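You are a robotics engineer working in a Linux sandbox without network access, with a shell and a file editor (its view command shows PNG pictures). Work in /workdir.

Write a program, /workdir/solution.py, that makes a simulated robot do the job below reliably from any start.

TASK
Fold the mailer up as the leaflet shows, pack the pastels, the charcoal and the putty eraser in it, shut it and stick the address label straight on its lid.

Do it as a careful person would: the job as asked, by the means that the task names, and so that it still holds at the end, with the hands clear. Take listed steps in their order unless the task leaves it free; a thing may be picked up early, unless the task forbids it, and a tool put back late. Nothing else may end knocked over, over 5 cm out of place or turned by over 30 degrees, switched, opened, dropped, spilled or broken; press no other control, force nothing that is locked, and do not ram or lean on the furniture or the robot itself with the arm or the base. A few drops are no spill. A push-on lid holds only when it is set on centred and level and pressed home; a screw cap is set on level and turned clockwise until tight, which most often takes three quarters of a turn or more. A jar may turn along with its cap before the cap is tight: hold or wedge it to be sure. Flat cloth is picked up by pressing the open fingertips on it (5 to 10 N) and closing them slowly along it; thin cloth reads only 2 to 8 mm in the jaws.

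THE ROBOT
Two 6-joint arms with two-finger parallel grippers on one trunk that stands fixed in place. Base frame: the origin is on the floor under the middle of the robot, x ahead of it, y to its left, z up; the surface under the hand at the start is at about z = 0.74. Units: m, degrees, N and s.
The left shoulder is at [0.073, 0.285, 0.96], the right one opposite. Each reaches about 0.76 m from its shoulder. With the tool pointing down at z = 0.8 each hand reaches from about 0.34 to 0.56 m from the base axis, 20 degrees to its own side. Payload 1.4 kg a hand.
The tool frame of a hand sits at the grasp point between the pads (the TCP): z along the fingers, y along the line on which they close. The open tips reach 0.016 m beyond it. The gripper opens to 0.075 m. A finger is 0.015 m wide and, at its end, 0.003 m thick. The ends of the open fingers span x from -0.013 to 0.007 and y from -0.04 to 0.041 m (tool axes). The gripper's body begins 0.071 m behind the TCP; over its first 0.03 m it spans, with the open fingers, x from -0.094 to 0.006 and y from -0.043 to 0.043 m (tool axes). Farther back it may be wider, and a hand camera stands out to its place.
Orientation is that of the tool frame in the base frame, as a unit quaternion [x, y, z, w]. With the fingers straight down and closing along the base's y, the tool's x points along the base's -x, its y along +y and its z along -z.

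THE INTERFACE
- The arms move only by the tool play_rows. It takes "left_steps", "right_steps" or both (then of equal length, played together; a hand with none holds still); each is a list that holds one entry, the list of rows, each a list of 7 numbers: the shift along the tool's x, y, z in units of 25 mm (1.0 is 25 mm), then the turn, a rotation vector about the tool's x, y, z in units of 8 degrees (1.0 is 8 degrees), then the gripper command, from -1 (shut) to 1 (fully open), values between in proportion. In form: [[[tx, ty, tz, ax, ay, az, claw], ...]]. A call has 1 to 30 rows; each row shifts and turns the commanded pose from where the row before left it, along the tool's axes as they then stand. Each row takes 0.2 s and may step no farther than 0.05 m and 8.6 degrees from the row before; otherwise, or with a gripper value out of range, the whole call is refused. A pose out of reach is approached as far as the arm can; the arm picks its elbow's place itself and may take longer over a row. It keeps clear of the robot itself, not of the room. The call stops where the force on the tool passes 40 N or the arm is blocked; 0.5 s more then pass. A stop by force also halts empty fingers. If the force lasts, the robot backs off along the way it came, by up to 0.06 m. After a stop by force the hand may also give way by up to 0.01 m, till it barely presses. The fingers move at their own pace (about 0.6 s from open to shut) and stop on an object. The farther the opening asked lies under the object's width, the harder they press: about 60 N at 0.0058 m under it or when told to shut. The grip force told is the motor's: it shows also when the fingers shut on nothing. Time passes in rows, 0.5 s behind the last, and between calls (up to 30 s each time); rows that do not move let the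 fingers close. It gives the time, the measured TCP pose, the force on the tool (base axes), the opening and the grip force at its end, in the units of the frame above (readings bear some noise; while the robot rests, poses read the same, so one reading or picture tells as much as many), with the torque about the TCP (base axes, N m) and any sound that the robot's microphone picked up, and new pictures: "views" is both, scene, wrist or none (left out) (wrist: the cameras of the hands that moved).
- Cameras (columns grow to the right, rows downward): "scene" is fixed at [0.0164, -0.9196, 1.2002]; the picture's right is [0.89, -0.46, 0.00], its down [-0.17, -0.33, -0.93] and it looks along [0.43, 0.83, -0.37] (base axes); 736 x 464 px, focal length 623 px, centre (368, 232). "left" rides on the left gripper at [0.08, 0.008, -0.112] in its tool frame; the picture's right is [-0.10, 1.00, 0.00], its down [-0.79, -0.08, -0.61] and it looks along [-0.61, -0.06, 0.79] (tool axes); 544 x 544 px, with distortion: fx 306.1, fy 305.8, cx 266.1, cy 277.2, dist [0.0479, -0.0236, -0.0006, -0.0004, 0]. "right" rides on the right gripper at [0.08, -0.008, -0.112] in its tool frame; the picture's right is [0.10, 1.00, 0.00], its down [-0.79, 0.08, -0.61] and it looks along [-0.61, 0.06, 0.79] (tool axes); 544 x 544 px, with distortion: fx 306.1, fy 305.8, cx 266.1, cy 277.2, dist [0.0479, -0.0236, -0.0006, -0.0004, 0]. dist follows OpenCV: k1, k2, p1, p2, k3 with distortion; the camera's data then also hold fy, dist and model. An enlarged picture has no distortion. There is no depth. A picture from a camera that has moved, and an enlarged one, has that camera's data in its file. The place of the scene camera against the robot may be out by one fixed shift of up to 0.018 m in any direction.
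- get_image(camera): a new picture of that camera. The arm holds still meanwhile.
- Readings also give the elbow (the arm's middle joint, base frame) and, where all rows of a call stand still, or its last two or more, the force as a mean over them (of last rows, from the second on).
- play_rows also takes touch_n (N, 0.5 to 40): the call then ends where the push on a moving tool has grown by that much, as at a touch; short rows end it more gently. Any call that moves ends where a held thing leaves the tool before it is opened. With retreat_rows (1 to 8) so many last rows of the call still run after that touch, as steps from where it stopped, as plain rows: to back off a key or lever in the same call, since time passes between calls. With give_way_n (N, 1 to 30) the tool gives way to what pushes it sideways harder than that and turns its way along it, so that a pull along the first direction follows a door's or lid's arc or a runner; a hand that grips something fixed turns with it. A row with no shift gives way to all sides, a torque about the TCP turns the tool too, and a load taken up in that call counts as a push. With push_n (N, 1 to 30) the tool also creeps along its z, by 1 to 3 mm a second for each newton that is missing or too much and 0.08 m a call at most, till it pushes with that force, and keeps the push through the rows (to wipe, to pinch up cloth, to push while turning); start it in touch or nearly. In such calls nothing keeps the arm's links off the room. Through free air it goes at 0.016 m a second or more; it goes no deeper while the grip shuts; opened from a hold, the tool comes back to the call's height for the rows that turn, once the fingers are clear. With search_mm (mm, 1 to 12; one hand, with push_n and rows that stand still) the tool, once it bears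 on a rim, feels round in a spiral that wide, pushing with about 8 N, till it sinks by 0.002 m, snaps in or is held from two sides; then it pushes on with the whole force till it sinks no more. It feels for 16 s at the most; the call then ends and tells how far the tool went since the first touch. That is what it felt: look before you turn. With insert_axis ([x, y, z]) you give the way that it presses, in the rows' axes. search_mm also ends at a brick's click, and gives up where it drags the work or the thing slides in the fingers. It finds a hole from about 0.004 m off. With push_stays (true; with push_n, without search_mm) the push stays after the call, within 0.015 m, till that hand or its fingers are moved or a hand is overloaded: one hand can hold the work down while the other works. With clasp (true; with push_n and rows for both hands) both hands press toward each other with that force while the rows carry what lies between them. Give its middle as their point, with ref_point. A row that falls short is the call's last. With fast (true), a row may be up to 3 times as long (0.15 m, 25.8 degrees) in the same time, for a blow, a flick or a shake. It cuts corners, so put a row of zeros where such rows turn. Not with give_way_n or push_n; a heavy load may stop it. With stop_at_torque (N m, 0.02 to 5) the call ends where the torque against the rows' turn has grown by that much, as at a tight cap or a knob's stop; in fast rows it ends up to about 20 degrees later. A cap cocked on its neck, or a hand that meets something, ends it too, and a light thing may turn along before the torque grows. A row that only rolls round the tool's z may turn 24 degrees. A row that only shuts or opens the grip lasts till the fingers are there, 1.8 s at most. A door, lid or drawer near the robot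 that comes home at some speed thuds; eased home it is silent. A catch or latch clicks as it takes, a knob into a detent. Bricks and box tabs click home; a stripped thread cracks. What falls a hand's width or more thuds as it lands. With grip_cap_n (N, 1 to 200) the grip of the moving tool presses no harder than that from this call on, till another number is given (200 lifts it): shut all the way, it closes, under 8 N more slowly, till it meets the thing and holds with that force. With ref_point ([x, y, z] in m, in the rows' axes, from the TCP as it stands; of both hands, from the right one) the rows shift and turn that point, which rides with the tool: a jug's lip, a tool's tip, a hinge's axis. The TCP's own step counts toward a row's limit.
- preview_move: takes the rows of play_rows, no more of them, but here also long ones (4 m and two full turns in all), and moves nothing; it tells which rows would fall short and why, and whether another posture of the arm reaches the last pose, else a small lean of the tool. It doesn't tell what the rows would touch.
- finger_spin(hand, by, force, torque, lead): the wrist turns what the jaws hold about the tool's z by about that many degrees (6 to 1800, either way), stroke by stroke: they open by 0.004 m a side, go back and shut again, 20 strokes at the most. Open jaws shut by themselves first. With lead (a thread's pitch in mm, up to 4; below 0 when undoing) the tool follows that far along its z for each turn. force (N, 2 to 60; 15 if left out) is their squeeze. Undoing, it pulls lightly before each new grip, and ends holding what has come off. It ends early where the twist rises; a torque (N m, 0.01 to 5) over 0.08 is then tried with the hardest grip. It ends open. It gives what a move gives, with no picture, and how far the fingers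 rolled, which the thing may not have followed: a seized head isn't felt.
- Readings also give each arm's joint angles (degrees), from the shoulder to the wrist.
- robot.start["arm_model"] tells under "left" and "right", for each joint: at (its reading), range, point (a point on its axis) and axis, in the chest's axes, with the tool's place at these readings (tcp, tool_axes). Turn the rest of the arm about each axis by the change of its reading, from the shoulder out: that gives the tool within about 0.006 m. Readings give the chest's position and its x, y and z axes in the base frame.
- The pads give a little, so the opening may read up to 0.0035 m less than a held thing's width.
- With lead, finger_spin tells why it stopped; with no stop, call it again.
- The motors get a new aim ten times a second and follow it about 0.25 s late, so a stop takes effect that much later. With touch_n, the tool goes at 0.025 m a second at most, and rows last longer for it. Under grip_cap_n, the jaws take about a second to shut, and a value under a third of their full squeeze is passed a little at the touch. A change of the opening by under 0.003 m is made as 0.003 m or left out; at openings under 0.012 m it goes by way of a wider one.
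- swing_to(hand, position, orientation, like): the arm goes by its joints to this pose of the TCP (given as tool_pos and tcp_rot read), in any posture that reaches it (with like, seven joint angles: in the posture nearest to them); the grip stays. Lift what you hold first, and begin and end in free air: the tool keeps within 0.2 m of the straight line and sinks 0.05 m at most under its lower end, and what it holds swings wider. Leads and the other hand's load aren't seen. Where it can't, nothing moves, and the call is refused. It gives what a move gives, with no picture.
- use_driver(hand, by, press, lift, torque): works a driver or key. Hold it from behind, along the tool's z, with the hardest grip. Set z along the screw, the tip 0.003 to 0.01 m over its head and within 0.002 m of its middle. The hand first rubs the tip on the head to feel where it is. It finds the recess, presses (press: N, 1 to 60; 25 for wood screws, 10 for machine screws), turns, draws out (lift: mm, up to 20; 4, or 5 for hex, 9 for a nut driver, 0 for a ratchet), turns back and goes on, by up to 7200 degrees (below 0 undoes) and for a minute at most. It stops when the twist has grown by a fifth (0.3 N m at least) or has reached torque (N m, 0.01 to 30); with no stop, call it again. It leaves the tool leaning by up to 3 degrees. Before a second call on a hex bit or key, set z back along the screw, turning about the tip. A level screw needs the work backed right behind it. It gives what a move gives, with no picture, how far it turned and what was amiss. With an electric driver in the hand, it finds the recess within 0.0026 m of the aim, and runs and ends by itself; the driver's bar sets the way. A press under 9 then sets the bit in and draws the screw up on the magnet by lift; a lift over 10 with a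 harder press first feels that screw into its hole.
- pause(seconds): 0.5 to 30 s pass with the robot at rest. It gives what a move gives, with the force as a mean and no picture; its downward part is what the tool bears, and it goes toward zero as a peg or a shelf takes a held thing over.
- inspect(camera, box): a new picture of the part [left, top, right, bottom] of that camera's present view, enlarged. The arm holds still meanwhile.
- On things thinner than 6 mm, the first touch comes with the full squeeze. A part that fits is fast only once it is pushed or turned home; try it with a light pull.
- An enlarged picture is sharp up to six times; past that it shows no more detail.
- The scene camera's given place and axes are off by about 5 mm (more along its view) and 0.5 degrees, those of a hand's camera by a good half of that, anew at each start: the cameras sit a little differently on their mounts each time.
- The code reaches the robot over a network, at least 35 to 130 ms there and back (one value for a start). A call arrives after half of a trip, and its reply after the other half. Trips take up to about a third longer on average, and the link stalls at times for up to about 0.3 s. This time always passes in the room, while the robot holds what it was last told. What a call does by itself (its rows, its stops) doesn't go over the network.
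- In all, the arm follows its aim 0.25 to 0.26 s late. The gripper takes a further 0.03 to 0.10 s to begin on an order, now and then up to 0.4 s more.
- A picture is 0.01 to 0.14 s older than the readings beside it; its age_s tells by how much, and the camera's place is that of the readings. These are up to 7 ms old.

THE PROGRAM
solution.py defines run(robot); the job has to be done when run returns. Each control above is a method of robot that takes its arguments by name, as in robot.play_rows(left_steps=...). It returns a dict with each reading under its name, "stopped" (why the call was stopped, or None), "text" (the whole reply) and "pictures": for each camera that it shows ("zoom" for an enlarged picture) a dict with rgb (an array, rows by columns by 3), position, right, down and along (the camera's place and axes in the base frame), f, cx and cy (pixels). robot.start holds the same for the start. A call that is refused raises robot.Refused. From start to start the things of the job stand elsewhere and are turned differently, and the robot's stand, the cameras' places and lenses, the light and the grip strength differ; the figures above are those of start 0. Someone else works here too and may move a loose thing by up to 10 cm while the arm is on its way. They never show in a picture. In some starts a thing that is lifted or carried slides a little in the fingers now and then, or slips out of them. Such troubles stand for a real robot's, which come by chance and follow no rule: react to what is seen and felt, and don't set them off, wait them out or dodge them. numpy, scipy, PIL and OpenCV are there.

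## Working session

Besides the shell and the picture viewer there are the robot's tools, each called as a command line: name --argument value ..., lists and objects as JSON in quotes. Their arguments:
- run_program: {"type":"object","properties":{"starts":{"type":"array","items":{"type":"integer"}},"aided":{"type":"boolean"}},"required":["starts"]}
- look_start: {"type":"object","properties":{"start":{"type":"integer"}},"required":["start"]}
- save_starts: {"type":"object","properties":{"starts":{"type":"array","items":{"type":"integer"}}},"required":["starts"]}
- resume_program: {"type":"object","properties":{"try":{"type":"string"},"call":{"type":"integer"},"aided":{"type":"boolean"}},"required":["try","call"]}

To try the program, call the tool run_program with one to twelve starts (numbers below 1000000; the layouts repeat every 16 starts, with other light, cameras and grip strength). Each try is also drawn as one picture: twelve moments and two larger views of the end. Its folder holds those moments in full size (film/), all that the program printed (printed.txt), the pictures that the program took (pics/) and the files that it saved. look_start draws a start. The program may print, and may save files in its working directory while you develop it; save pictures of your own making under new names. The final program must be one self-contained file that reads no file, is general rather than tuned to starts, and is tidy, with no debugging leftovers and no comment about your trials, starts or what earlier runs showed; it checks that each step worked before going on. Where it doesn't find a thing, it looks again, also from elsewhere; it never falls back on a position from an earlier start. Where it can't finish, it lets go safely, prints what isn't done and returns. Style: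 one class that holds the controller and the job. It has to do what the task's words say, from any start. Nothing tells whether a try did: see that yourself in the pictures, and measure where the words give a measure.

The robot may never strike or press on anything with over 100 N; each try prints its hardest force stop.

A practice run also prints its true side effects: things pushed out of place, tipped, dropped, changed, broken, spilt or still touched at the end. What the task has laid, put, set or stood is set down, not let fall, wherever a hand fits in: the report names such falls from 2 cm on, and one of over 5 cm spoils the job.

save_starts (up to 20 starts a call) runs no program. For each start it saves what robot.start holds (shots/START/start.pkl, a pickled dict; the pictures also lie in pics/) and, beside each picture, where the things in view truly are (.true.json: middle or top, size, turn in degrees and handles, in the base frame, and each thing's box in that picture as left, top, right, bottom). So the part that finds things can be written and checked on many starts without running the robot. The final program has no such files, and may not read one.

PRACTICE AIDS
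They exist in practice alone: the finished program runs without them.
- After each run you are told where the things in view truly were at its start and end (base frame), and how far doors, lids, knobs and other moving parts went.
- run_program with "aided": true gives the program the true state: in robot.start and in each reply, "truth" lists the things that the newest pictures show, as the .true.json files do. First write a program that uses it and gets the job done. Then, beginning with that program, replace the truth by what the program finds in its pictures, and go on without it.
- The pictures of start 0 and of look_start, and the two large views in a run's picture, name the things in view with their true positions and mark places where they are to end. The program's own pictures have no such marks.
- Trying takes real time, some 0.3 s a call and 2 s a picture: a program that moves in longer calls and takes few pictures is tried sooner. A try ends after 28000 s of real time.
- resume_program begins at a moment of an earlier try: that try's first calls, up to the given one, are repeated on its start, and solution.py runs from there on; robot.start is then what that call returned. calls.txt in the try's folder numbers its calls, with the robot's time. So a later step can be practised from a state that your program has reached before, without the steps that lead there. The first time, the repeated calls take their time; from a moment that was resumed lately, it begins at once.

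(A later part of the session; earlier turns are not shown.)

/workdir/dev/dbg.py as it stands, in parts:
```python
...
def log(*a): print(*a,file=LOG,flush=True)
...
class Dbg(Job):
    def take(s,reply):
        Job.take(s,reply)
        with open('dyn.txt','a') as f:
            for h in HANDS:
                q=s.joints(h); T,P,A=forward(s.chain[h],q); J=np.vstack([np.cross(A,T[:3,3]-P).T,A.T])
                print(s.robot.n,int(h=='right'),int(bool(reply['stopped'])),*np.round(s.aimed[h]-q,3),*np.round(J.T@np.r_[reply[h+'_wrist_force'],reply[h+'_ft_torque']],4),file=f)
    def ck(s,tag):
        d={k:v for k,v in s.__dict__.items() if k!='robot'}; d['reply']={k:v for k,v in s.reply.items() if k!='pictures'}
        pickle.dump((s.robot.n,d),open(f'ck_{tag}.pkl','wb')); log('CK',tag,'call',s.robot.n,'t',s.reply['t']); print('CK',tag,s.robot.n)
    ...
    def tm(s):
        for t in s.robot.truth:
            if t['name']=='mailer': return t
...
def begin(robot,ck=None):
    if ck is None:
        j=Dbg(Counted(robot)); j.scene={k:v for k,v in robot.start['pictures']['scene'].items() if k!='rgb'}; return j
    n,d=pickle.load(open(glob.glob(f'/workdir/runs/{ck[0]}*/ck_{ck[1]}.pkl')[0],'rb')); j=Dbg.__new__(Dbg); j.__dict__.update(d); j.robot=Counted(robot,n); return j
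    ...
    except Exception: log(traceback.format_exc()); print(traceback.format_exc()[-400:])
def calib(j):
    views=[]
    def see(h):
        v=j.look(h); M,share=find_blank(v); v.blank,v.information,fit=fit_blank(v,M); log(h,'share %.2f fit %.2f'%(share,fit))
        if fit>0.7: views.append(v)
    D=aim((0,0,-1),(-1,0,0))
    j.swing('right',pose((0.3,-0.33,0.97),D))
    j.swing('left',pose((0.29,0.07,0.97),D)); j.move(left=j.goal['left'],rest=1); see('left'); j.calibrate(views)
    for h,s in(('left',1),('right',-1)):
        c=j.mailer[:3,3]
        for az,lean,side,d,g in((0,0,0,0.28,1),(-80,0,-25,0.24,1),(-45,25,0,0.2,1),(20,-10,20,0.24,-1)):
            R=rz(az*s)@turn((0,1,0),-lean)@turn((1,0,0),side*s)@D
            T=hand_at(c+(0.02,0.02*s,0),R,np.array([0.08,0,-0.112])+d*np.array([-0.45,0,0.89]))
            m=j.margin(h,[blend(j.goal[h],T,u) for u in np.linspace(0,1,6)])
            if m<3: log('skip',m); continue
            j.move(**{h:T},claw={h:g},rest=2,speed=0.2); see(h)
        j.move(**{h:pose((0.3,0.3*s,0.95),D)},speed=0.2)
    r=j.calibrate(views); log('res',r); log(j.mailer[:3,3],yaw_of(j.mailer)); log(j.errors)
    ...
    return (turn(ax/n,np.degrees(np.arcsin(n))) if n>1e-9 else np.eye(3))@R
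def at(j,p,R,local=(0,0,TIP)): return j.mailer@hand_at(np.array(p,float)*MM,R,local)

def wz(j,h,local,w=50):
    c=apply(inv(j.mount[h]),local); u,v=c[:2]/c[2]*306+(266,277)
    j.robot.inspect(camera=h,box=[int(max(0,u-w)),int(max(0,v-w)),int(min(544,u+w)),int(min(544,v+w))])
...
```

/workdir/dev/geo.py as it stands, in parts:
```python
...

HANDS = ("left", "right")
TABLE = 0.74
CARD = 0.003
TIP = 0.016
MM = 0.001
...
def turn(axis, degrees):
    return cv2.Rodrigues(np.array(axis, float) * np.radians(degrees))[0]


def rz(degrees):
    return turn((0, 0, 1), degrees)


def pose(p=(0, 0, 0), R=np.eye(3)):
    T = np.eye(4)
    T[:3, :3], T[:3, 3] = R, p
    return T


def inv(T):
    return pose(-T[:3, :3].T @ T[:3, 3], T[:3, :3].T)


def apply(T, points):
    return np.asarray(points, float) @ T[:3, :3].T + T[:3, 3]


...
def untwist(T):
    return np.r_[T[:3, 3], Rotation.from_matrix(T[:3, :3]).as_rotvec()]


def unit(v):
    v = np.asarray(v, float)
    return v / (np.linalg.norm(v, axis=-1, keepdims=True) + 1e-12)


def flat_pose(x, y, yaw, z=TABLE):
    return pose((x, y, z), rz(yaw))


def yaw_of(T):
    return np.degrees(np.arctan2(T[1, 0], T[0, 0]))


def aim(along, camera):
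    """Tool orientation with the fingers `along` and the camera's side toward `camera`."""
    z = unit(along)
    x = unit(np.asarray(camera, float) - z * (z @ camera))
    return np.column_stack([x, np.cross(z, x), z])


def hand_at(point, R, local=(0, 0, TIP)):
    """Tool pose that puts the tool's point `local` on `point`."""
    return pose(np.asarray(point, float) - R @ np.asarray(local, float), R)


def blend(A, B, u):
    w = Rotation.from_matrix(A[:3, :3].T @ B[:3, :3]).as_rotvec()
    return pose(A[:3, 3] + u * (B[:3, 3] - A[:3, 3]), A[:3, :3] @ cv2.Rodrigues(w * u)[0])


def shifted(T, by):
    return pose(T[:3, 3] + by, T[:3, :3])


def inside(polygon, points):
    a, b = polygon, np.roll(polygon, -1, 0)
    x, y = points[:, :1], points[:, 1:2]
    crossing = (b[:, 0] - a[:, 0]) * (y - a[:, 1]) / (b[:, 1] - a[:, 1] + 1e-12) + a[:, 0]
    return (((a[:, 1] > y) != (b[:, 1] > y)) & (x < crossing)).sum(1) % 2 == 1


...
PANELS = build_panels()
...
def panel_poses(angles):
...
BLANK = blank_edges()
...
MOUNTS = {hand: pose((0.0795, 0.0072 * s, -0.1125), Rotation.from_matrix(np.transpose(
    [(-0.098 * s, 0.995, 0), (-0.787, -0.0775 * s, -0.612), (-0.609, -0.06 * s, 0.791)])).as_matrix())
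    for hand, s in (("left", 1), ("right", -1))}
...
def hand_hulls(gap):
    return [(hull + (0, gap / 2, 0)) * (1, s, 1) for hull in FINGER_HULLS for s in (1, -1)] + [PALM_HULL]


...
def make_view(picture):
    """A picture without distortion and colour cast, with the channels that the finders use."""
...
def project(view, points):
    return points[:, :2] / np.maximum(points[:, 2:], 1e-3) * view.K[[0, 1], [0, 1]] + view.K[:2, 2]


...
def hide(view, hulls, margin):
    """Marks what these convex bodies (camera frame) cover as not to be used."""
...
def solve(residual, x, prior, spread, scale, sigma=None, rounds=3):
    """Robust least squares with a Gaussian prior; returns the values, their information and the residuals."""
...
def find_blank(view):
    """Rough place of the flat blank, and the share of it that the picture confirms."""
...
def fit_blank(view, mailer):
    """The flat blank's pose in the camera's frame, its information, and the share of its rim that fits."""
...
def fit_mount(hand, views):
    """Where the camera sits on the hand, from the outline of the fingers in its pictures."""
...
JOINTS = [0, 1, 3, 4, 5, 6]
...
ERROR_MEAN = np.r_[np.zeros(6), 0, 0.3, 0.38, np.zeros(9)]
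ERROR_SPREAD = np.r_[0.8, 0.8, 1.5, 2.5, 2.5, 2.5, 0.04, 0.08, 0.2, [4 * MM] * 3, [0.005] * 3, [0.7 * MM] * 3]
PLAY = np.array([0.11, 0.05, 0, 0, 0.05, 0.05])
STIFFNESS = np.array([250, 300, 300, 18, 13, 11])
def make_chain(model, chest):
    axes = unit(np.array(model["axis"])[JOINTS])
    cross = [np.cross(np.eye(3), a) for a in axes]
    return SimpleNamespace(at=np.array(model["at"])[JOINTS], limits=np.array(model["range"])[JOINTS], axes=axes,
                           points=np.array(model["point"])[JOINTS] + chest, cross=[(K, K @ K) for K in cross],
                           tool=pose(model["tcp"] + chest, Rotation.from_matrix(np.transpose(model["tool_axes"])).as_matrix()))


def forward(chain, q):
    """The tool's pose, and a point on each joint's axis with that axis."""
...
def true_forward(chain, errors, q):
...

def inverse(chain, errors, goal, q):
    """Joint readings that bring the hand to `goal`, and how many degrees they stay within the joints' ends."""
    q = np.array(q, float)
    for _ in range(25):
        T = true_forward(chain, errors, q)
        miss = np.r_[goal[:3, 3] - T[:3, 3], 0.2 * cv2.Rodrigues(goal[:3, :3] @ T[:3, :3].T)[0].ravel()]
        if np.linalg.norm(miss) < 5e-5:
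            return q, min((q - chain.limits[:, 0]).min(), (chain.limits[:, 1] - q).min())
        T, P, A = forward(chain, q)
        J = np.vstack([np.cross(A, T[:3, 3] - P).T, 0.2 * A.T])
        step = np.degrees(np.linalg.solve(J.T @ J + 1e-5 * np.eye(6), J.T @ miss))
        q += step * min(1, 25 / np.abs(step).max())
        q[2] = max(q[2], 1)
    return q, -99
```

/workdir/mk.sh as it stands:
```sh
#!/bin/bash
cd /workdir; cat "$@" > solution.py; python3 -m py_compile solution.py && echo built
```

View /workdir/v/m.png

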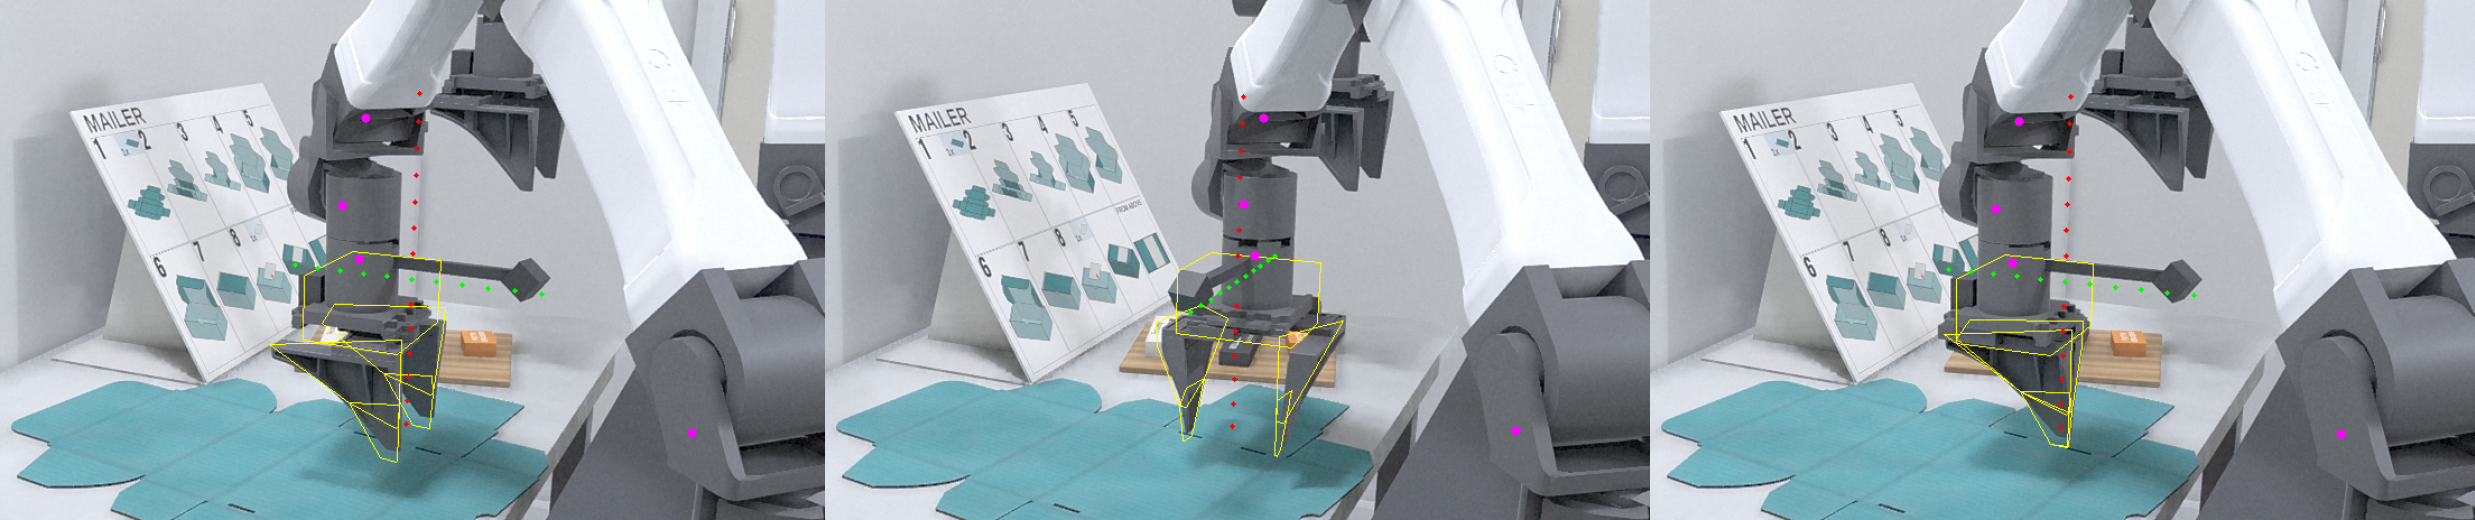

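```bash
cd /workdir && cat > dev/sim.py <<'EOF'
"offline tools: clearance + drawing"
exec(open('/workdir/dev/geo.py').read())
import pickle,glob,json
from scipy.spatial import ConvexHull,cKDTree
np.set_printoptions(precision=3,suppress=True,linewidth=200)
_s=pickle.load(open('/workdir/shots/13/start.pkl','rb'))
CH={h:make_chain(_s['arm_model'][h],np.array(_s['chest position'])) for h in HANDS}
Q0={h:np.array(_s[h+'_joint angles'])[JOINTS] for h in HANDS}
ERR=ERROR_MEAN
def rx(a): return turn((1,0,0),a)
def ry(a): return turn((0,1,0),a)
def ori(az,tx=0,ty=0):
    z=-unit([np.tan(np.radians(tx)),np.tan(np.radians(ty)),1]); ax=np.cross((0,0,-1),z); n=np.linalg.norm(ax)
    R=aim((0,0,-1),(np.cos(np.radians(az)),np.sin(np.radians(az)),0))
    return (turn(ax/n,np.degrees(np.arcsin(n))) if n>1e-9 else np.eye(3))@R
def surf(h,step=0.004):
    H=ConvexHull(h); out=[]
    for t in H.simplices:
        a,b,c=h[t]; n=int(max(np.linalg.norm(a-b),np.linalg.norm(a-c),np.linalg.norm(b-c))/step)+1
        u,v=np.meshgrid(np.arange(n+1)/n,np.arange(n+1)/n); k=u+v<=1+1e-9
        out.append(a+u[k][:,None]*(b-a)+v[k][:,None]*(c-a))
    p=np.vstack(out); _,i=np.unique(np.round(p/step*1.5),axis=0,return_index=True); return p[i]
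def box(x,y,z): return np.array([(a,b,c) for a in x for b in y for c in z])*MM
def cyl(c,r,z): return np.array([(c+r*np.cos(a),r*np.sin(a),k) for a in np.arange(12)*np.pi/6 for k in z])*MM
FING=[np.array(h)*MM for h in([(7,0,16),(7,2,16),(-7.5,0,16),(-7.5,2,16),(7,6,-13),(-27,0,-13),(-20,5,-13),(7,0,-13)],
  [(7,6,-13),(7,0,-13),(-27,0,-13),(-20,5,-13),(7,16,-42),(7,0,-42),(-52,0,-42),(-48,12,-42)],
  [(7,16,-42),(7,0,-42),(-52,0,-42),(-48,12,-42),(7,26,-62),(7,27,-78),(7,0,-78),(-92,0,-62),(-92,0,-72),(-92,22,-72)])]
BODY=[box((-82,-5),(-43,43),(-71,-92)),cyl(-44,30,(-90,-195)),box((-20,80),(-7,7),(-121,-135)),box((72,104),(-20,20),(-107,-139))]
def hulls(gap): return [(h+(0,gap/2,0))*(1,s,1) for h in FING for s in(1,-1)]+BODY
_F=np.vstack([surf(h) for h in FING]); _B=np.vstack([surf(h,0.006) for h in BODY])
def cloud(gap): return np.vstack([(_F+(0,gap/2,0))*(1,s,1) for s in(1,-1)]+[_B])
def ik(h,T,q=None):
    best=None
    for q0 in ([q] if q is not None else [])+[Q0[h]*[1,1,1,1,1,0]+[0,0,0,0,0,r] for r in(0,-80,80)]:
        r=inverse(CH[h],ERR,T,q0)
        if best is None or r[1]>best[1]: best=r
        if best[1]>0: break
    return best
def spheres(h,T,q):
    Tn,P,A=forward(CH[h],q); P=apply(T@inv(Tn),P); w=apply(T,(-0.044,0,-0.166))
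    S=[(P[3]+u*(w-P[3]),0.047) for u in(0,0.5,1)]+[(P[2]+u*(P[3]-P[2]),0.038) for u in np.linspace(0,1,10)]
    return np.array([s[0] for s in S]),np.array([s[1] for s in S])
def between(TL,gL,TR,gR,qL=None,qR=None):
    a,b=apply(TL,cloud(gL)),apply(TR,cloud(gR)); ta,tb=cKDTree(a),cKDTree(b); d=ta.query(b)[0].min()
    if qL is not None:
        (ca,ra),(cb,rb)=spheres('left',TL,qL),spheres('right',TR,qR)
        d=min(d,(tb.query(ca)[0]-ra).min(),(ta.query(cb)[0]-rb).min(),(np.linalg.norm(ca[:,None]-cb,axis=2)-ra[:,None]-rb).min())
    return d
def to_panels(T,gap,angles,skip=(),q=None,h=None,M=None):
    "T in mailer frame; least distance to each panel (mid-plane distance minus half card)"
    pts=apply(T,cloud(gap)); rad=np.zeros(len(pts))
    if q is not None:
        c,r=spheres(h,M@T,q); pts=np.vstack([pts,apply(inv(M),c)]); rad=np.r_[rad,r]
    out={'table':(pts[:,2]-rad).min()}
    for n,P in panel_poses(angles).items():
        if n in skip: continue
        l=apply(inv(P),pts); dz=np.abs(l[:,2]-CARD/2); k=dz-rad<0.04
        if not k.any(): continue
        sh=PANELS[n].shape; xy=l[k,:2]; a,b=sh,np.roll(sh,-1,0); e=b-a
        t=np.clip(((xy[:,None]-a)*e).sum(2)/((e*e).sum(1)+1e-12),0,1); d=np.linalg.norm(xy[:,None]-a-t[...,None]*e,axis=2).min(1)
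        d[inside(sh,xy)]=0; out[n]=(np.hypot(d,dz[k])-rad[k]).min()-CARD/2
    return out
def platform(T,gap):
    p=apply(T,cloud(gap)); return np.hypot(np.maximum(p[:,0]-0.15,0),np.maximum(p[:,2]-0.825,0)).min()
def draw(items,angles,size=420,views=((0,90),(0,0),(90,0)),centre=(0,0.02,0.08),span=0.5):
    "items: (T in mailer frame,gap,colour). views: (azimuth, elevation) orthographic"
    ims=[]
    for az,el in views:
        R=rx(el-90)@rz(-az); im=np.full((size,size,3),255,'u1'); polys=[]
        f=lambda p:((apply(pose(R=R),np.asarray(p)-centre)[:,:2]*(1,-1)/span+0.5)*size).astype('i4')
        dep=lambda p:(R@np.mean(p,0))[2]
        for n,P in panel_poses(angles).items():
            p=apply(P,np.c_[PANELS[n].shape,np.full(len(PANELS[n].shape),CARD/2)]); polys.append((dep(p),f(p),(0,170,170)))
        for T,gap,col in items:
            for hh in hulls(gap): p=apply(T,hh); polys.append((dep(p),cv2.convexHull(f(p))[:,0],col))
        for _,p,col in sorted(polys,key=lambda a:a[0]):
            o=im.copy(); cv2.fillPoly(o,[p],col); im=cv2.addWeighted(o,0.45,im,0.55,0); cv2.polylines(im,[p],True,tuple(c//2 for c in col),1,cv2.LINE_AA)
        ims.append(im)
    return np.hstack(ims)
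def save(im,name='/workdir/v/m.png'): cv2.imwrite(name,im[...,::-1])
POSES=np.load('/workdir/dev/poses.npy')
EOF
cat > dev/caldes.py <<'EOF'
exec(open('/workdir/dev/sim.py').read())
rng=np.random.default_rng(0); h='left'; ch=CH[h]; print(ch.limits.T,Q0[h])
D=aim((0,0,-1),(-1,0,0)); N=flat_pose(0.36,0.02,-90)
def jac(f):
    f0=f(ERR); return np.column_stack([(f(ERR+d*1e-2)-f0)/1e-2 for d in np.diag(ERROR_SPREAD)])
work=[]
while len(work)<150:
    T=N@hand_at((rng.uniform(-0.25,0.1),rng.uniform(-0.13,0.1),rng.uniform(0,0.12)),ori(rng.uniform(100,330),rng.uniform(-40,15),rng.uniform(-35,15)))
    q,m=ik(h,T)
    if m>3: work.append(q)
# params: 18 errors + mailer(x,y,yaw)
W=[]
for q in work:
    J=jac(lambda e:apply(true_forward(ch,e,q),(0,0,TIP))); p=apply(true_forward(ch,ERR,q),(0,0,TIP))-N[:3,3]
    W.append(np.c_[J,-np.array([[1,0,-p[1]],[0,1,p[0]],[0,0,0]])*0.1])
W=np.vstack(W); WW=W.T@W/len(work)
cands=[]
K=SimpleNamespace(K=np.array([[306,0,266],[0,306,277],[0,0,1.]]))
while len(cands)<400:
    par=(rng.choice(np.arange(-130,81,10)),rng.choice(np.arange(-10,41,5)),rng.choice(np.arange(-40,21,5)),rng.choice(np.arange(0.26,0.44,0.02)),rng.choice(np.arange(-0.04,0.22,0.02)),rng.choice([0.85,0.88,0.91,0.95]))
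    az,lean,side=par[:3]; T=pose(par[3:],rx(side)@ry(-lean)@rz(az)@D)
    q,m=ik(h,T)
    if m<10: continue
    pts=apply(T,cloud(0.075))
    if pts[:,0].max()>0.47 or pts[:,2].min()<0.835 or platform(T,0.075)<0.05: continue
    C=T@MOUNTS[h]; vis=[]
    for P in POSES:
        l=apply(inv(C)@flat_pose(*P),BLANK[0]); u=project(K,l); ok=(l[:,2]>0.03)&(u>5).all(1)&(u<539).all(1)&~((u[:,1]>300)&(np.abs(u[:,0]-266)<230)); vis.append(ok.mean())
    if np.sort(vis)[1]<0.25: continue
    B0=inv(true_forward(ch,ERR,q)@MOUNTS[h])@N
    J=jac(lambda e:untwist(inv(true_forward(ch,e,q)@MOUNTS[h])@N@inv(B0)))
    Jm=np.column_stack([untwist(inv(true_forward(ch,ERR,q)@MOUNTS[h])@pose(N[:3,3]+d[:2].tolist().__add__([0]),rz(np.degrees(d[2]))@N[:3,:3])@inv(B0))/1e-3 for d in np.eye(3)*1e-4])
    J=np.c_[J,Jm]/np.array([0.0006]*3+[0.0025]*3)[:,None]
    cands.append((par,q,J.T@J,min(vis)))
def score(ix): return np.sqrt(np.trace(WW@np.linalg.inv(np.eye(21)+sum(cands[i][2] for i in ix))))*1000
for n in(4,5,6):
    ix=list(range(n))
    for _ in range(3):
        for k in range(n): ix[k]=min(range(len(cands)),key=lambda i:score(ix[:k]+[i]+ix[k+1:]))
    print(n,score(ix))
    for i in sorted(ix,key=lambda i:cands[i][1][5]): print('  ',np.array(cands[i][0]),cands[i][1].round(),round(cands[i][3],2))
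EOF
time python3 dev/caldes.py
```

```text
[[-148.  -88.    2.  -88.    2. -118.]
 [ 173.  118.  175.   88.  178.  118.]] [43.8 16.4 91.  72.2 89.5 43.1]
4 1.0525583709707904
   [-130.     35.    -40.      0.28    0.02    0.88] [ 66.  -0. 148. -19. 108. -59.] 0.26
   [-70.    35.    20.     0.38  -0.04   0.91] [ 61.  54.  50.  72. 130. -16.] 0.24
   [  0.   -10.   -40.     0.32   0.2    0.91] [ -0.  22. 105.  65.  51.  -8.] 0.43
   [ 30.    40.   -30.     0.36   0.08   0.88] [ 29.  -1. 147. -16.  89.  71.] 0.26
5 0.9245872729759381
   [-100.    -10.     10.      0.38    0.18    0.88] [ 29.  34.  85.  73.  94. -69.] 0.22
   [-110.     40.    -35.      0.28    0.2     0.95] [ 33. -52. 155.  23.  89. -63.] 0.47
   [-130.     35.    -40.      0.28    0.02    0.88] [ 66.  -0. 148. -19. 108. -59.] 0.26
   [ 10.    35.   -40.     0.36   0.18   0.88] [  3.  -3. 148. -11.  60.  38.] 0.3
   [40.   15.    0.    0.38 -0.04  0.88] [ 45.  37.  77.  54. 101.  84.] 0.27
6 0.8501318978052463
   [-130.     35.    -40.      0.42    0.16    0.88] [ 20.   1. 147. -19.  73. -89.] 0.22
   [-100.    -10.     10.      0.38    0.18    0.88] [ 29.  34.  85.  73.  94. -69.] 0.22
   [-130.     35.    -40.      0.28    0.02    0.88] [ 66.  -0. 148. -19. 108. -59.] 0.26
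   [ 0.   25.   10.    0.34 -0.04  0.88] [ 56.  40.  72.  60. 116.  52.] 0.38
   [ 10.    40.   -35.     0.26   0.14   0.95] [ 27. -45. 153.  19.  84.  53.] 0.36
   [ 50.     0.   -40.     0.28   0.12   0.88] [ 11.   6. 137.  27.  51.  64.] 0.38
real	0m7.832s
user	0m7.349s
sys	0m0.070s
```

```bash
cd /workdir && sed -i 's/pts\[:,0\].max()>0.47 or pts\[:,2\].min()<0.835/pts[:,0].max()>0.46 or pts[:,2].min()<0.86/; s/\[0.85,0.88,0.91,0.95\]/[0.88,0.9,0.92,0.95]/; s/np.sort(vis)\[1\]<0.25/min(vis)<0.25/; s/for n in(4,5,6)/for n in(5,)/; s/len(cands)<400/len(cands)<600/' dev/caldes.py && python3 dev/caldes.py
```

```text
[[-148.  -88.    2.  -88.    2. -118.]
 [ 173.  118.  175.   88.  178.  118.]] [43.8 16.4 91.  72.2 89.5 43.1]
5 0.9955598832763967
   [-130.     10.     10.      0.38   -0.04    0.88] [ 57.  53.  52.  76. 104. -74.] 0.27
   [-110.     40.     20.      0.26    0.12    0.92] [ 72.   9. 125.  50. 134. -43.] 0.44
   [  0.   -10.   -40.     0.32   0.2    0.92] [ -0.  21. 103.  67.  51.  -8.] 0.45
   [-20.    40.   -40.     0.32   0.12   0.9 ] [ 27. -18. 154. -11.  81.  26.] 0.29
   [10.   35.   20.    0.32 -0.04  0.95] [ 63.  38.  62.  78. 130.  66.] 0.34
```

```bash
cd /workdir && python3 - <<'EOF'
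s=open('dev/geo.py').read()
s=s.replace('''def rz(degrees):
    return turn((0, 0, 1), degrees)
''','''def rx(degrees):
    return turn((1, 0, 0), degrees)


def ry(degrees):
    return turn((0, 1, 0), degrees)


def rz(degrees):
    return turn((0, 0, 1), degrees)
''')
s=s.replace('''def aim(along, camera):
    """Tool orientation with the fingers `along` and the camera's side toward `camera`."""
    z = unit(along)
    x = unit(np.asarray(camera, float) - z * (z @ camera))
    return np.column_stack([x, np.cross(z, x), z])
''','''def down(camera):
    """Tool orientation with the fingers straight down and the camera's side toward that azimuth."""
    return rz(camera) @ np.diag([1.0, -1.0, -1.0])


def aim(along, camera):
    z = unit(along)
    x = unit(np.asarray(camera, float) - z * (z @ camera))
    return np.column_stack([x, np.cross(z, x), z])
''')
s=s.replace('''HANDS = ("left", "right")
''','''HANDS = ("left", "right")
OTHER = {"left": "right", "right": "left"}
SIDE = {"left": -1, "right": 1}
''')
s=s.replace('''def inverse(chain, errors, goal, q):''','''def any_inverse(chain, errors, goal):
    """As `inverse`, from postures that point the arm at the goal."""
    reach = goal[:3, 3] - 0.2 * goal[:3, 2] - chain.points[0]
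    swing = chain.axes[0, 2] * np.degrees(np.arctan2(reach[1], reach[0]))
    for roll in (0, -90, 90):
        q, margin = inverse(chain, errors, goal, (swing, 20, 95, 60, 90, roll))
        if margin > 0:
            break
    return q, margin


def inverse(chain, errors, goal, q):''')
open('dev/geo.py','w').write(s)
s=open('dev/sim.py').read()
a=s.index('def ik(');b=s.index('def spheres')
s=s[:a]+'''def ik(h,T,q=None):
    if q is not None:
        r=inverse(CH[h],ERR,T,q)
        if r[1]>0: return r
    return any_inverse(CH[h],ERR,T)
'''+s[b:]
open('dev/sim.py','w').write(s)
EOF
cat > /tmp/t.py <<'EOF'
exec(open('/workdir/dev/sim.py').read())
print(CH['left'].axes[0],CH['right'].axes[0],CH['left'].at,CH['right'].at)
V=((0,-10,-40,0.32,0.2,0.92),(-20,40,-40,0.32,0.12,0.9),(-110,40,20,0.26,0.12,0.92),(-130,10,10,0.38,-0.04,0.88),(10,35,20,0.32,-0.04,0.95))
for h,s in(('left',1),('right',-1)):
    o=OTHER[h]; TO=pose((0.3,-0.36*s,0.97),down(180)); qo=ik(o,TO)[0]
    Ts=[pose((0.3,0.36*s,0.97),down(180))]+[pose((x,y*s,z),rx(side*s)@ry(-lean)@down(180+az*s)) for az,lean,side,x,y,z in V]; Ts.append(Ts[0])
    qs=[ik(h,T) for T in Ts]
    for (a,m),(b,_) in zip(qs,qs[1:]):
        P=[(true_forward(CH[h],ERR,a+(b-a)*u),a+(b-a)*u) for u in np.linspace(0,1,9)]
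        print(h,a.round(),round(m),'zmin %.3f xmax %.3f plat %.3f other %.3f'%(min(apply(T,cloud(.075))[:,2].min() for T,q in P),max(apply(T,cloud(.075))[:,0].max() for T,q in P),min(platform(T,.075) for T,q in P),min(between(T,.075,TO,.075,q,qo) if s>0 else between(TO,.075,T,.075,qo,q) for T,q in P)))
EOF
python3 /tmp/t.py
```

```text
[ 0.  0. -1.] [0. 0. 1.] [43.75 16.36 91.04 72.16 89.49 43.15] [13.38  9.65 99.37 70.64 89.5  12.89]
left [-12.   4. 101.  73.  90. -12.] 15 zmin 0.882 xmax 0.426 plat 0.171 other 0.467
left [ -0.  21. 103.  67.  51.  -8.] 21 zmin 0.849 xmax 0.426 plat 0.066 other 0.395
left [ 27. -18. 154. -11.  81.  26.] 21 zmin 0.831 xmax 0.356 plat 0.061 other 0.286
left [ 72.   9. 125.  50. 134. -43.] 38 zmin 0.862 xmax 0.442 plat 0.071 other 0.149
left [ 57.  53.  52.  76. 104. -74.] 12 zmin 0.862 xmax 0.442 plat 0.144 other 0.149
left [ 63.  38.  62.  78. 130.  66.] 10 zmin 0.924 xmax 0.458 plat 0.144 other 0.168
right [-12.   4. 101.  73.  90. -12.] 15 zmin 0.882 xmax 0.426 plat 0.171 other 0.467
right [ -0.  21. 103.  67.  51.  -8.] 21 zmin 0.849 xmax 0.426 plat 0.066 other 0.395
right [ 27. -18. 154. -11.  81.  26.] 21 zmin 0.831 xmax 0.356 plat 0.061 other 0.286
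right [ 72.   9. 125.  50. 134. -43.] 38 zmin 0.862 xmax 0.442 plat 0.071 other 0.149
right [ 57.  53.  52.  76. 104. -74.] 12 zmin 0.862 xmax 0.442 plat 0.144 other 0.149
right [ 63.  38.  62.  77. 130.  66.] 11 zmin 0.924 xmax 0.458 plat 0.144 other 0.168
```

```bash
cd /workdir && cat > dev/ctl.py <<'EOF'


# ---------------------------------------------------------------- the job

PARKED = np.array([-8, 4, 101, 73, 90, -8.0])
SURVEY = np.array([(0, 21, 103, 67, 51, -8), (27, -18, 144, -1, 81, 26), (72, 7, 120, 52, 134, -43),
                   (57, 53, 52, 76, 104, -74), (63, 38, 62, 78, 130, 66)], float)
POINT = np.array([0, 0, TIP])


class Unfinished(Exception):
    pass


class Job:
    def __init__(self, robot):
        self.robot = robot
        self.reply = robot.start
        chest = np.array(robot.start["chest position"])
        self.chain = {h: make_chain(robot.start["arm_model"][h], chest) for h in HANDS}
        self.errors = {h: ERROR_MEAN.copy() for h in HANDS}
        self.mount = dict(MOUNTS)
        self.heading = {h: np.zeros(6) for h in HANDS}
        self.claw = {h: 1.0 for h in HANDS}
        self.command, self.aimed, self.goal = {}, {}, {}
        for h in HANDS:
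            self.resync(h)
        self.mailer = None
        self.angles = {}

    # ------------------------------------------------------------ readings

    def joints(self, h):
        return np.array(self.reply[h + "_joint angles"])[JOINTS]

    def read_pose(self, h):
        return pose(self.reply[h + "_tool_pos"], Rotation.from_quat(self.reply[h + "_tcp_rot"]).as_matrix())

    def gap(self, h):
        return self.reply[h + "_finger_gap"]

    def force(self, h):
        return np.array(self.reply[h + "_wrist_force"])

    def hand(self, h):
        """Where the hand truly is."""
        q, chain = self.joints(h), self.chain[h]
        return self.read_pose(h) @ inv(forward(chain, q)[0]) @ self.posed(h, q - PLAY * self.heading[h])

    def posed(self, h, q):
        return true_forward(self.chain[h], self.errors[h], q)

    def tip(self, h, local=POINT):
        """A point of the hand in the mailer's frame, in millimetres."""
        return apply(inv(self.mailer) @ self.hand(h), local) / MM

    def take(self, reply):
        before = {h: self.joints(h) for h in HANDS}
        self.reply = reply
        for h in HANDS:
            moved = self.joints(h) - before[h]
            self.heading[h] = np.clip(self.heading[h] + moved / 0.15 * (np.abs(moved) > 0.15), -1, 1)

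    def resync(self, h):
        self.command[h], self.aimed[h], self.goal[h] = self.read_pose(h), self.joints(h), self.hand(h)

    # ------------------------------------------------------------ motion

    def at(self, point, R, local=POINT):
        """The hand's pose with its point `local` on `point` (mm) and turned by R, both in the mailer's frame."""
        return self.mailer @ hand_at(np.array(point, float) * MM, R, local)

    def posture(self, h, goal):
        q, margin = any_inverse(self.chain[h], self.errors[h], goal)
        if margin < 0.5:
            raise Unfinished(f"the {h} hand can't reach {np.round(goal[:3, 3], 3)}: {np.round(q)}")
        return q

    def pressing(self, h, point, R, force, local=POINT):
        """As `at`, but so far beyond that the soft joints push there with `force`."""
        q = self.posture(h, self.at(point, R, local))
        T, points, axes = forward(self.chain[h], q)
        torque = np.cross(axes, apply(T, local) - points) @ self.mailer[:3, :3] @ force
        return self.posed(h, q + np.degrees(torque / STIFFNESS))

    def move(self, paths, speed=0.15, rest=0, jaws=None, **options):
        """Takes each hand through its poses, in step with the other; `jaws` is the opening in millimetres."""
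        paths = {h: [p] if isinstance(p, np.ndarray) else list(p) for h, p in paths.items()}
        legs = max(map(len, paths.values()))
        paths = {h: [self.goal[h]] + p + p[-1:] * (legs - len(p)) for h, p in paths.items()}
        goals = {h: [] for h in paths}
        for i in range(legs):
            steps = [untwist(inv(p[i]) @ p[i + 1]) for p in paths.values()]
            n = max(max(np.linalg.norm(s[:3]) / (0.2 * speed), np.degrees(np.linalg.norm(s[3:])) / 7.5) for s in steps)
            n = max(1, int(np.ceil(n - 1e-6)))
            for h, p in paths.items():
                goals[h] += [blend(p[i], p[i + 1], k / n) for k in range(1, n)] + [p[i + 1]]
        plans = {h: self.plan(h, g + g[-1:] * rest) for h, g in goals.items()}
        rows = {}
        for h, (steps, self.command[h], self.aimed[h]) in plans.items():
            self.goal[h] = goals[h][-1]
            self.claw[h] = self.claw[h] if jaws is None else float(np.clip(jaws / 37.5 - 1, -1, 1))
            rows[h] = [[*(s[:3] / 0.025).tolist(), *(np.degrees(s[3:]) / 8).tolist(), self.claw[h]] for s in steps]
        for i in range(0, len(steps), 30):
            self.take(self.robot.play_rows(**{h + "_steps": [r[i:i + 30]] for h, r in rows.items()}, **options))
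            if self.reply["stopped"] or "out of reach" in self.reply["text"]:
                for h in HANDS if "measured one" in self.reply["text"] else rows:
                    self.resync(h)
                return False
        return True

    def plan(self, h, goals):
        command, q, steps = self.command[h], self.aimed[h], []
        for goal in goals:
            q, margin = inverse(self.chain[h], self.errors[h], goal, q)
            if margin < 0.3:
                raise Unfinished(f"the {h} hand can't reach {np.round(goal[:3, 3], 3)}: {np.round(q)}")
            T = forward(self.chain[h], q)[0]
            steps.append(untwist(inv(command) @ T))
            command = T
        return steps, command, q

    def glide(self, goals, **options):
        """Takes each hand by its joints to a pose or a posture."""
        ends = {h: g if g.ndim == 1 else self.posture(h, g) for h, g in goals.items()}
        n = max(int(np.abs(q - self.aimed[h]).max() / 4.5) + 1 for h, q in ends.items())
        return self.move({h: [self.posed(h, k) for k in np.linspace(self.aimed[h], q, n + 1)[1:]]
                          for h, q in ends.items()}, speed=0.24, **options)

    def jaws(self, h, opening, **options):
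        self.move({h: self.goal[h]}, jaws=opening, **options)

    def rise(self, *hands, height=0.94):
        self.move({h: shifted(self.goal[h], (0, 0, max(0.0, height - self.goal[h][2, 3]))) for h in hands})

    def park(self, *hands):
        self.glide({h: PARKED for h in hands})

    def settle(self, h, goal, within=1.0 * MM, tries=3, local=POINT):
        """Shifts the command until the fingertips rest at `goal`."""
        for _ in range(tries):
            miss = apply(goal, local) - apply(self.hand(h), local)
            if np.linalg.norm(miss) < within:
                break
            self.move({h: shifted(self.goal[h], miss)}, rest=1)

    # ------------------------------------------------------------ seeing

    def look(self, h):
        view = make_view(self.robot.get_image(camera=h)["pictures"][h])
        view.hand, view.gap, view.q = h, self.gap(h), self.joints(h) - PLAY * self.heading[h]
        view.slip = view.T @ inv(MOUNTS[h]) @ inv(forward(self.chain[h], self.joints(h))[0])
        view.T = view.slip @ self.posed(h, view.q) @ self.mount[h]
        hide(view, [apply(inv(self.mount[h]), hull) for hull in hand_hulls(view.gap)], 6)
        hide(view, [apply(inv(view.T) @ self.hand(OTHER[h]), hull) for hull in hand_hulls(self.gap(OTHER[h]))], 8)
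        return view

    def survey(self):
        """Looks at the flat blank from many postures to learn where it and the hands truly are."""
        views = []
        self.rise(*HANDS)
        self.park(*HANDS)
        for h in HANDS:
            for i, q in enumerate(SURVEY):
                self.glide({h: q}, jaws=0 if i == 3 else 75, rest=2)
                view = self.look(h)
                view.blank, view.information, share = fit_blank(view, find_blank(view)[0])
                log(h, i, 'fit %.2f' % share)
                if share > 0.7:
                    views.append(view)
            self.park(h)
        log('res', self.calibrate(views))

    def calibrate(self, views):
        """Fits the arms' errors and the blank's place to the pictures of the flat blank."""
        n = len(ERROR_MEAN)
        for h in HANDS:
            self.mount[h] = fit_mount(h, [v for v in views if v.hand == h])
        noise = np.diag(np.array([0.4 * MM] * 3 + [0.002] * 3) ** 2)
        roots = [np.linalg.inv(np.linalg.cholesky(9 * np.linalg.inv(v.information) + noise)) for v in views]

        def residual(x):
            parts = []
            for v, root in zip(views, roots):
                errors = x[:n] if v.hand == "left" else x[n:2 * n]
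                camera = v.slip @ true_forward(self.chain[v.hand], errors, v.q) @ self.mount[v.hand]
                parts.append(root @ untwist(inv(camera) @ flat_pose(*x[-3:]) @ inv(v.blank)))
            return np.concatenate(parts)

        seen = views[-1].T @ views[-1].blank
        place = [seen[0, 3], seen[1, 3], yaw_of(seen)]
        x = prior = np.r_[ERROR_MEAN, ERROR_MEAN, place]
        spread = np.r_[ERROR_SPREAD, ERROR_SPREAD, 0.1, 0.1, 20]
        for scale in (200, 20, 4):
            x, _, r = solve(residual, x, prior, spread, scale, sigma=1, rounds=2)
        self.errors, self.mailer = {"left": x[:n], "right": x[n:2 * n]}, flat_pose(*x[-3:])
        for h in HANDS:
            self.goal[h] = self.posed(h, self.aimed[h])
        log('prior', np.round(((x - prior) / spread)[:-3], 1))
        return np.abs(r).reshape(-1, 6).max(1)
EOF
python3 - <<'EOF'
s=open('/workdir/dev/dbg.py').read()
a=s.index('def calib(j):');b=s.index('def ori(')
s=s[:a]+s[b:]
a=s.index('    def take(s,reply):');b=s.index('    def ck(')
s=s[:a]+s[b:]
a=s.index('def at(j,p')
s=s[:a]+'''def wz(j,h,local=POINT,w=50):
    c=apply(inv(j.mount[h]),local); u,v=c[:2]/c[2]*306+(266,277)
    j.robot.inspect(camera=h,box=[int(max(0,u-w)),int(max(0,v-w)),int(min(544,u+w)),int(min(544,v+w))])
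def cheat(j):
    m=j.tm(); j.mailer=flat_pose(m['centre'][0],m['centre'][1],m['yaw'])
'''
open('/workdir/dev/dbg.py','w').write(s)
EOF
cat > dev/e.py <<'EOF'
def exp(robot):
    j=begin(robot); j.survey(); log(j.mailer[:3,3],yaw_of(j.mailer),np.load('/workdir/dev/poses.npy')[int(os.getcwd().split('start')[-1])%16]); j.ck('cal')
EOF
./mk.sh dev/geo.py dev/ctl.py dev/dbg.py dev/e.py
```

```text
built
```

run_program --starts '[7,1,13]' --aided true

```text
start 7: the program ran to its end; ended at 66 s after 26 calls; force stops 0; side effects: none; picture: runs/020_start7/film.png
truly, at the start (base frame, m): mailer middle [0.454, -0.063, 0.741], turned -57.0 degrees; pastels middle [0.541, -0.469, 0.757], turned -108.0 degrees; mailer inside top [0.458, -0.061, 0.743], turned -57.0 degrees; charcoal middle [0.471, -0.442, 0.756], turned -114.0 degrees; putty eraser middle [0.408, -0.429, 0.756], turned -103.0 degrees; label middle [0.448, 0.33, 0.815], turned -90.0 degrees; picking board middle [0.48, -0.446, 0.744], turned -111.0 degrees; label feeder middle [0.474, 0.33, 0.777], turned -90.0 degrees; mailer right front ear middle [0.442, -0.215, 0.741], turned to -0.0 degrees (shut 90.0, open 0.0); folded orange t-shirt middle [0.472, 0.535, 0.771], turned -89.0 degrees; folded orange t-shirt middle [0.481, 0.528, 0.75], turned -91.0 degrees; mailer right inner wall middle [0.569, -0.24, 0.741], turned to 0.0 degrees (shut 90.0, open 0.0); mailer right wall top middle [0.548, -0.208, 0.741], turned to 0.0 degrees (shut 90.0, open 0.0); mailer front wall middle [0.375, -0.114, 0.741], turned to 0.0 degrees (shut 90.0, open 0.0); mailer right outer wall middle [0.527, -0.175, 0.741], turned to -0.0 degrees (shut 90.0, open 0.0); mailer left inner wall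 middle [0.34, 0.115, 0.741], turned to 0.0 degrees (shut 90.0, open 0.0)
truly, at the end (base frame, m): mailer middle [0.454, -0.063, 0.741], turned -57.0 degrees; pastels middle [0.541, -0.469, 0.757], turned -108.0 degrees; mailer inside top [0.458, -0.061, 0.743], turned -57.0 degrees; charcoal middle [0.471, -0.442, 0.756], turned -114.0 degrees; putty eraser middle [0.408, -0.429, 0.756], turned -103.0 degrees; label middle [0.448, 0.33, 0.815], turned -90.0 degrees; label feeder middle [0.474, 0.33, 0.777], turned -90.0 degrees; mailer right front ear middle [0.442, -0.215, 0.741], turned to -0.0 degrees (shut 90.0, open 0.0); picking board middle [0.48, -0.446, 0.744], turned -111.0 degrees; folded orange t-shirt middle [0.472, 0.535, 0.771], turned -89.0 degrees; mailer left inner wall middle [0.34, 0.115, 0.741], turned to 0.0 degrees (shut 90.0, open 0.0); mailer front wall middle [0.375, -0.114, 0.741], turned to 0.0 degrees (shut 90.0, open 0.0); folded orange t-shirt middle [0.481, 0.528, 0.75], turned -91.0 degrees; mailer left wall top middle [0.361, 0.083, 0.741], turned to 0.0 degrees (shut 90.0, open 0.0); mailer right outer wall middle [0.527, -0.175, 0.741], turned to -0.0 degrees (shut 90.0, open 0.0); mailer right wall top middle [0.548, -0.208, 0.741], turned to 0.0 degrees (shut 90.0, open 0.0)
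truly, parts that move: mailer right front ear turns from 90 (shut) to 0 (open) degrees: -0 at the start, -0 to -0 on the way, -0 at the end; mailer right inner wall turns from 90 (shut) to 0 (open) degrees: 0 at the start, 0 to 0 on the way, 0 at the end; mailer right wall top turns from 90 (shut) to 0 (open) degrees: 0 at the start, 0 to 0 on the way, 0 at the end; mailer front wall turns from 90 (shut) to 0 (open) degrees: 0 at the start, 0 to 0 on the way, 0 at the end; mailer right outer wall turns from 90 (shut) to 0 (open) degrees: -0 at the start, -0 to -0 on the way, -0 at the end; mailer left inner wall turns from 90 (shut) to 0 (open) degrees: 0 at the start, 0 to 0 on the way, 0 at the end; mailer left wall top turns from 90 (shut) to 0 (open) degrees: 0 at the start, 0 to 0 on the way, 0 at the end; mailer left outer wall turns from 90 (shut) to 0 (open) degrees: -0 at the start, -0 to -0 on the way, -0 at the end
CK cal 26

start 1: the program ran to its end; ended at 67 s after 26 calls; force stops 0; side effects: none; picture: runs/020_start1/film.png
truly, at the start (base frame, m): mailer middle [0.401, 0.117, 0.741], turned -88.0 degrees; pastels middle [0.435, -0.28, 0.757], turned -111.0 degrees; mailer inside top [0.405, 0.117, 0.743], turned -88.0 degrees; charcoal middle [0.366, -0.25, 0.756], turned -117.0 degrees; putty eraser middle [0.304, -0.233, 0.756], turned -106.0 degrees; label middle [0.348, 0.48, 0.815], turned -90.0 degrees; mailer right inner wall middle [0.409, -0.094, 0.741], turned to 0.0 degrees (shut 90.0, open 0.0); mailer right front ear middle [0.313, -0.007, 0.741], turned to -0.0 degrees (shut 90.0, open 0.0); mailer right wall top middle [0.408, -0.055, 0.741], turned to 0.0 degrees (shut 90.0, open 0.0); mailer front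 wall middle [0.307, 0.114, 0.741], turned to 0.0 degrees (shut 90.0, open 0.0); mailer right outer wall middle [0.406, -0.017, 0.741], turned to -0.0 degrees (shut 90.0, open 0.0); mailer left front ear middle [0.304, 0.235, 0.741], turned to -0.0 degrees (shut 90.0, open 0.0); picking board middle [0.376, -0.254, 0.744], turned -114.0 degrees; mailer left outer wall middle [0.396, 0.251, 0.741], turned to -0.0 degrees (shut 90.0, open 0.0); mailer left wall top middle [0.395, 0.29, 0.741], turned to 0.0 degrees (shut 90.0, open 0.0); mailer right back ear middle [0.499, -0.001, 0.741], turned to 0.0 degrees (shut 90.0, open 0.0)
truly, at the end (base frame, m): mailer middle [0.401, 0.117, 0.741], turned -88.0 degrees; pastels middle [0.435, -0.28, 0.757], turned -111.0 degrees; mailer inside top [0.405, 0.117, 0.743], turned -88.0 degrees; charcoal middle [0.366, -0.25, 0.756], turned -117.0 degrees; putty eraser middle [0.304, -0.233, 0.756], turned -106.0 degrees; label middle [0.348, 0.48, 0.815], turned -90.0 degrees; mailer left inner wall middle [0.394, 0.328, 0.741], turned to 0.0 degrees (shut 90.0, open 0.0); label feeder middle [0.374, 0.48, 0.777], turned -90.0 degrees; mailer left wall top middle [0.395, 0.29, 0.741], turned to 0.0 degrees (shut 90.0, open 0.0); mailer left front ear middle [0.304, 0.235, 0.741], turned to -0.0 degrees (shut 90.0, open 0.0); picking board middle [0.376, -0.254, 0.744], turned -114.0 degrees; mailer left outer wall middle [0.396, 0.251, 0.741], turned to -0.0 degrees (shut 90.0, open 0.0); mailer left back ear middle [0.49, 0.242, 0.741], turned to 0.0 degrees (shut 90.0, open 0.0); mailer front wall middle [0.307, 0.114, 0.741], turned to 0.0 degrees (shut 90.0, open 0.0); mailer right inner wall middle [0.409, -0.094, 0.741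], turned to 0.0 degrees (shut 90.0, open 0.0); mailer leaflet middle [0.629, -0.235, 0.873], turned -90.0 degrees
truly, parts that move: mailer right inner wall turns from 90 (shut) to 0 (open) degrees: 0 at the start, 0 to 0 on the way, 0 at the end; mailer right front ear turns from 90 (shut) to 0 (open) degrees: -0 at the start, -0 to -0 on the way, -0 at the end; mailer right wall top turns from 90 (shut) to 0 (open) degrees: 0 at the start, 0 to 0 on the way, 0 at the end; mailer front wall turns from 90 (shut) to 0 (open) degrees: 0 at the start, 0 to 0 on the way, 0 at the end; mailer right outer wall turns from 90 (shut) to 0 (open) degrees: -0 at the start, -0 to -0 on the way, -0 at the end; mailer left front ear turns from 90 (shut) to 0 (open) degrees: -0 at the start, -0 to -0 on the way, -0 at the end; mailer left outer wall turns from 90 (shut) to 0 (open) degrees: -0 at the start, -0 to -0 on the way, -0 at the end; mailer left wall top turns from 90 (shut) to 0 (open) degrees: 0 at the start, 0 to 0 on the way, 0 at the end
CK cal 26

start 13: the program ran to its end; ended at 67 s after 26 calls; force stops 0; side effects: none; picture: runs/020_start13/film.png
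truly, at the start (base frame, m): mailer middle [0.376, 0.023, 0.741], turned -99.0 degrees; pastels middle [0.502, -0.299, 0.757], turned -73.0 degrees; mailer inside top [0.38, 0.023, 0.743], turned -99.0 degrees; charcoal middle [0.429, -0.317, 0.756], turned -79.0 degrees; putty eraser middle [0.369, -0.342, 0.756], turned -68.0 degrees; label middle [0.398, 0.38, 0.815], turned -90.0 degrees; mailer front wall middle [0.283, 0.038, 0.741], turned to 0.0 degrees (shut 90.0, open 0.0); mailer right inner wall middle [0.343, -0.185, 0.741], turned to 0.0 degrees (shut 90.0, open 0.0); mailer right wall top middle [0.349, -0.147, 0.741], turned to 0.0 degrees (shut 90.0, open 0.0); mailer left front ear middle [0.303, 0.158, 0.741], turned to -0.0 degrees (shut 90.0, open 0.0); mailer right outer wall middle [0.355, -0.109, 0.741], turned to -0.0 degrees (shut 90.0, open 0.0); mailer right front ear middle [0.265, -0.082, 0.741], turned to -0.0 degrees (shut 90.0, open 0.0); picking board middle [0.439, -0.315, 0.744], turned -76.0 degrees; mailer left outer wall middle [0.397, 0.156, 0.741], turned to -0.0 degrees (shut 90.0, open 0.0); mailer right back ear middle [0.449, -0.111, 0.741], turned to 0.0 degrees (shut 90.0, open 0.0); mailer left wall top middle [0.403, 0.194, 0.741], turned to 0.0 degrees (shut 90.0, open 0.0)
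truly, at the end (base frame, m): mailer middle [0.376, 0.023, 0.741], turned -99.0 degrees; pastels middle [0.502, -0.299, 0.757], turned -73.0 degrees; mailer inside top [0.38, 0.023, 0.743], turned -99.0 degrees; charcoal middle [0.429, -0.317, 0.756], turned -79.0 degrees; putty eraser middle [0.369, -0.342, 0.756], turned -68.0 degrees; label middle [0.398, 0.38, 0.815], turned -90.0 degrees; label feeder middle [0.424, 0.38, 0.777], turned -90.0 degrees; picking board middle [0.439, -0.315, 0.744], turned -76.0 degrees; mailer left inner wall middle [0.409, 0.232, 0.741], turned to 0.0 degrees (shut 90.0, open 0.0); mailer right inner wall middle [0.343, -0.185, 0.741], turned to 0.0 degrees (shut 90.0, open 0.0); mailer left wall top middle [0.403, 0.194, 0.741], turned to 0.0 degrees (shut 90.0, open 0.0); mailer left front ear middle [0.303, 0.158, 0.741], turned to -0.0 degrees (shut 90.0, open 0.0); mailer right wall top middle [0.349, -0.147, 0.741], turned to 0.0 degrees (shut 90.0, open 0.0); mailer left outer wall middle [0.397, 0.156, 0.741], turned to -0.0 degrees (shut 90.0, open 0.0); mailer right outer wall middle [0.355, -0.109, 0.741], turned to -0.0 degrees (shut 90.0, open 0.0); folded orange t-shirt middle [0.422, 0.585, 0.771], turned -89.0 degrees
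truly, parts that move: mailer front wall turns from 90 (shut) to 0 (open) degrees: 0 at the start, 0 to 0 on the way, 0 at the end; mailer right inner wall turns from 90 (shut) to 0 (open) degrees: 0 at the start, 0 to 0 on the way, 0 at the end; mailer right wall top turns from 90 (shut) to 0 (open) degrees: 0 at the start, 0 to 0 on the way, 0 at the end; mailer left front ear turns from 90 (shut) to 0 (open) degrees: -0 at the start, -0 to -0 on the way, -0 at the end; mailer right outer wall turns from 90 (shut) to 0 (open) degrees: -0 at the start, -0 to -0 on the way, -0 at the end; mailer right front ear turns from 90 (shut) to 0 (open) degrees: -0 at the start, -0 to -0 on the way, -0 at the end; mailer left outer wall turns from 90 (shut) to 0 (open) degrees: -0 at the start, -0 to -0 on the way, -0 at the end; mailer right back ear turns from 90 (shut) to 0 (open) degrees: 0 at the start, 0 to 0 on the way, 0 at the end
CK cal 26
```

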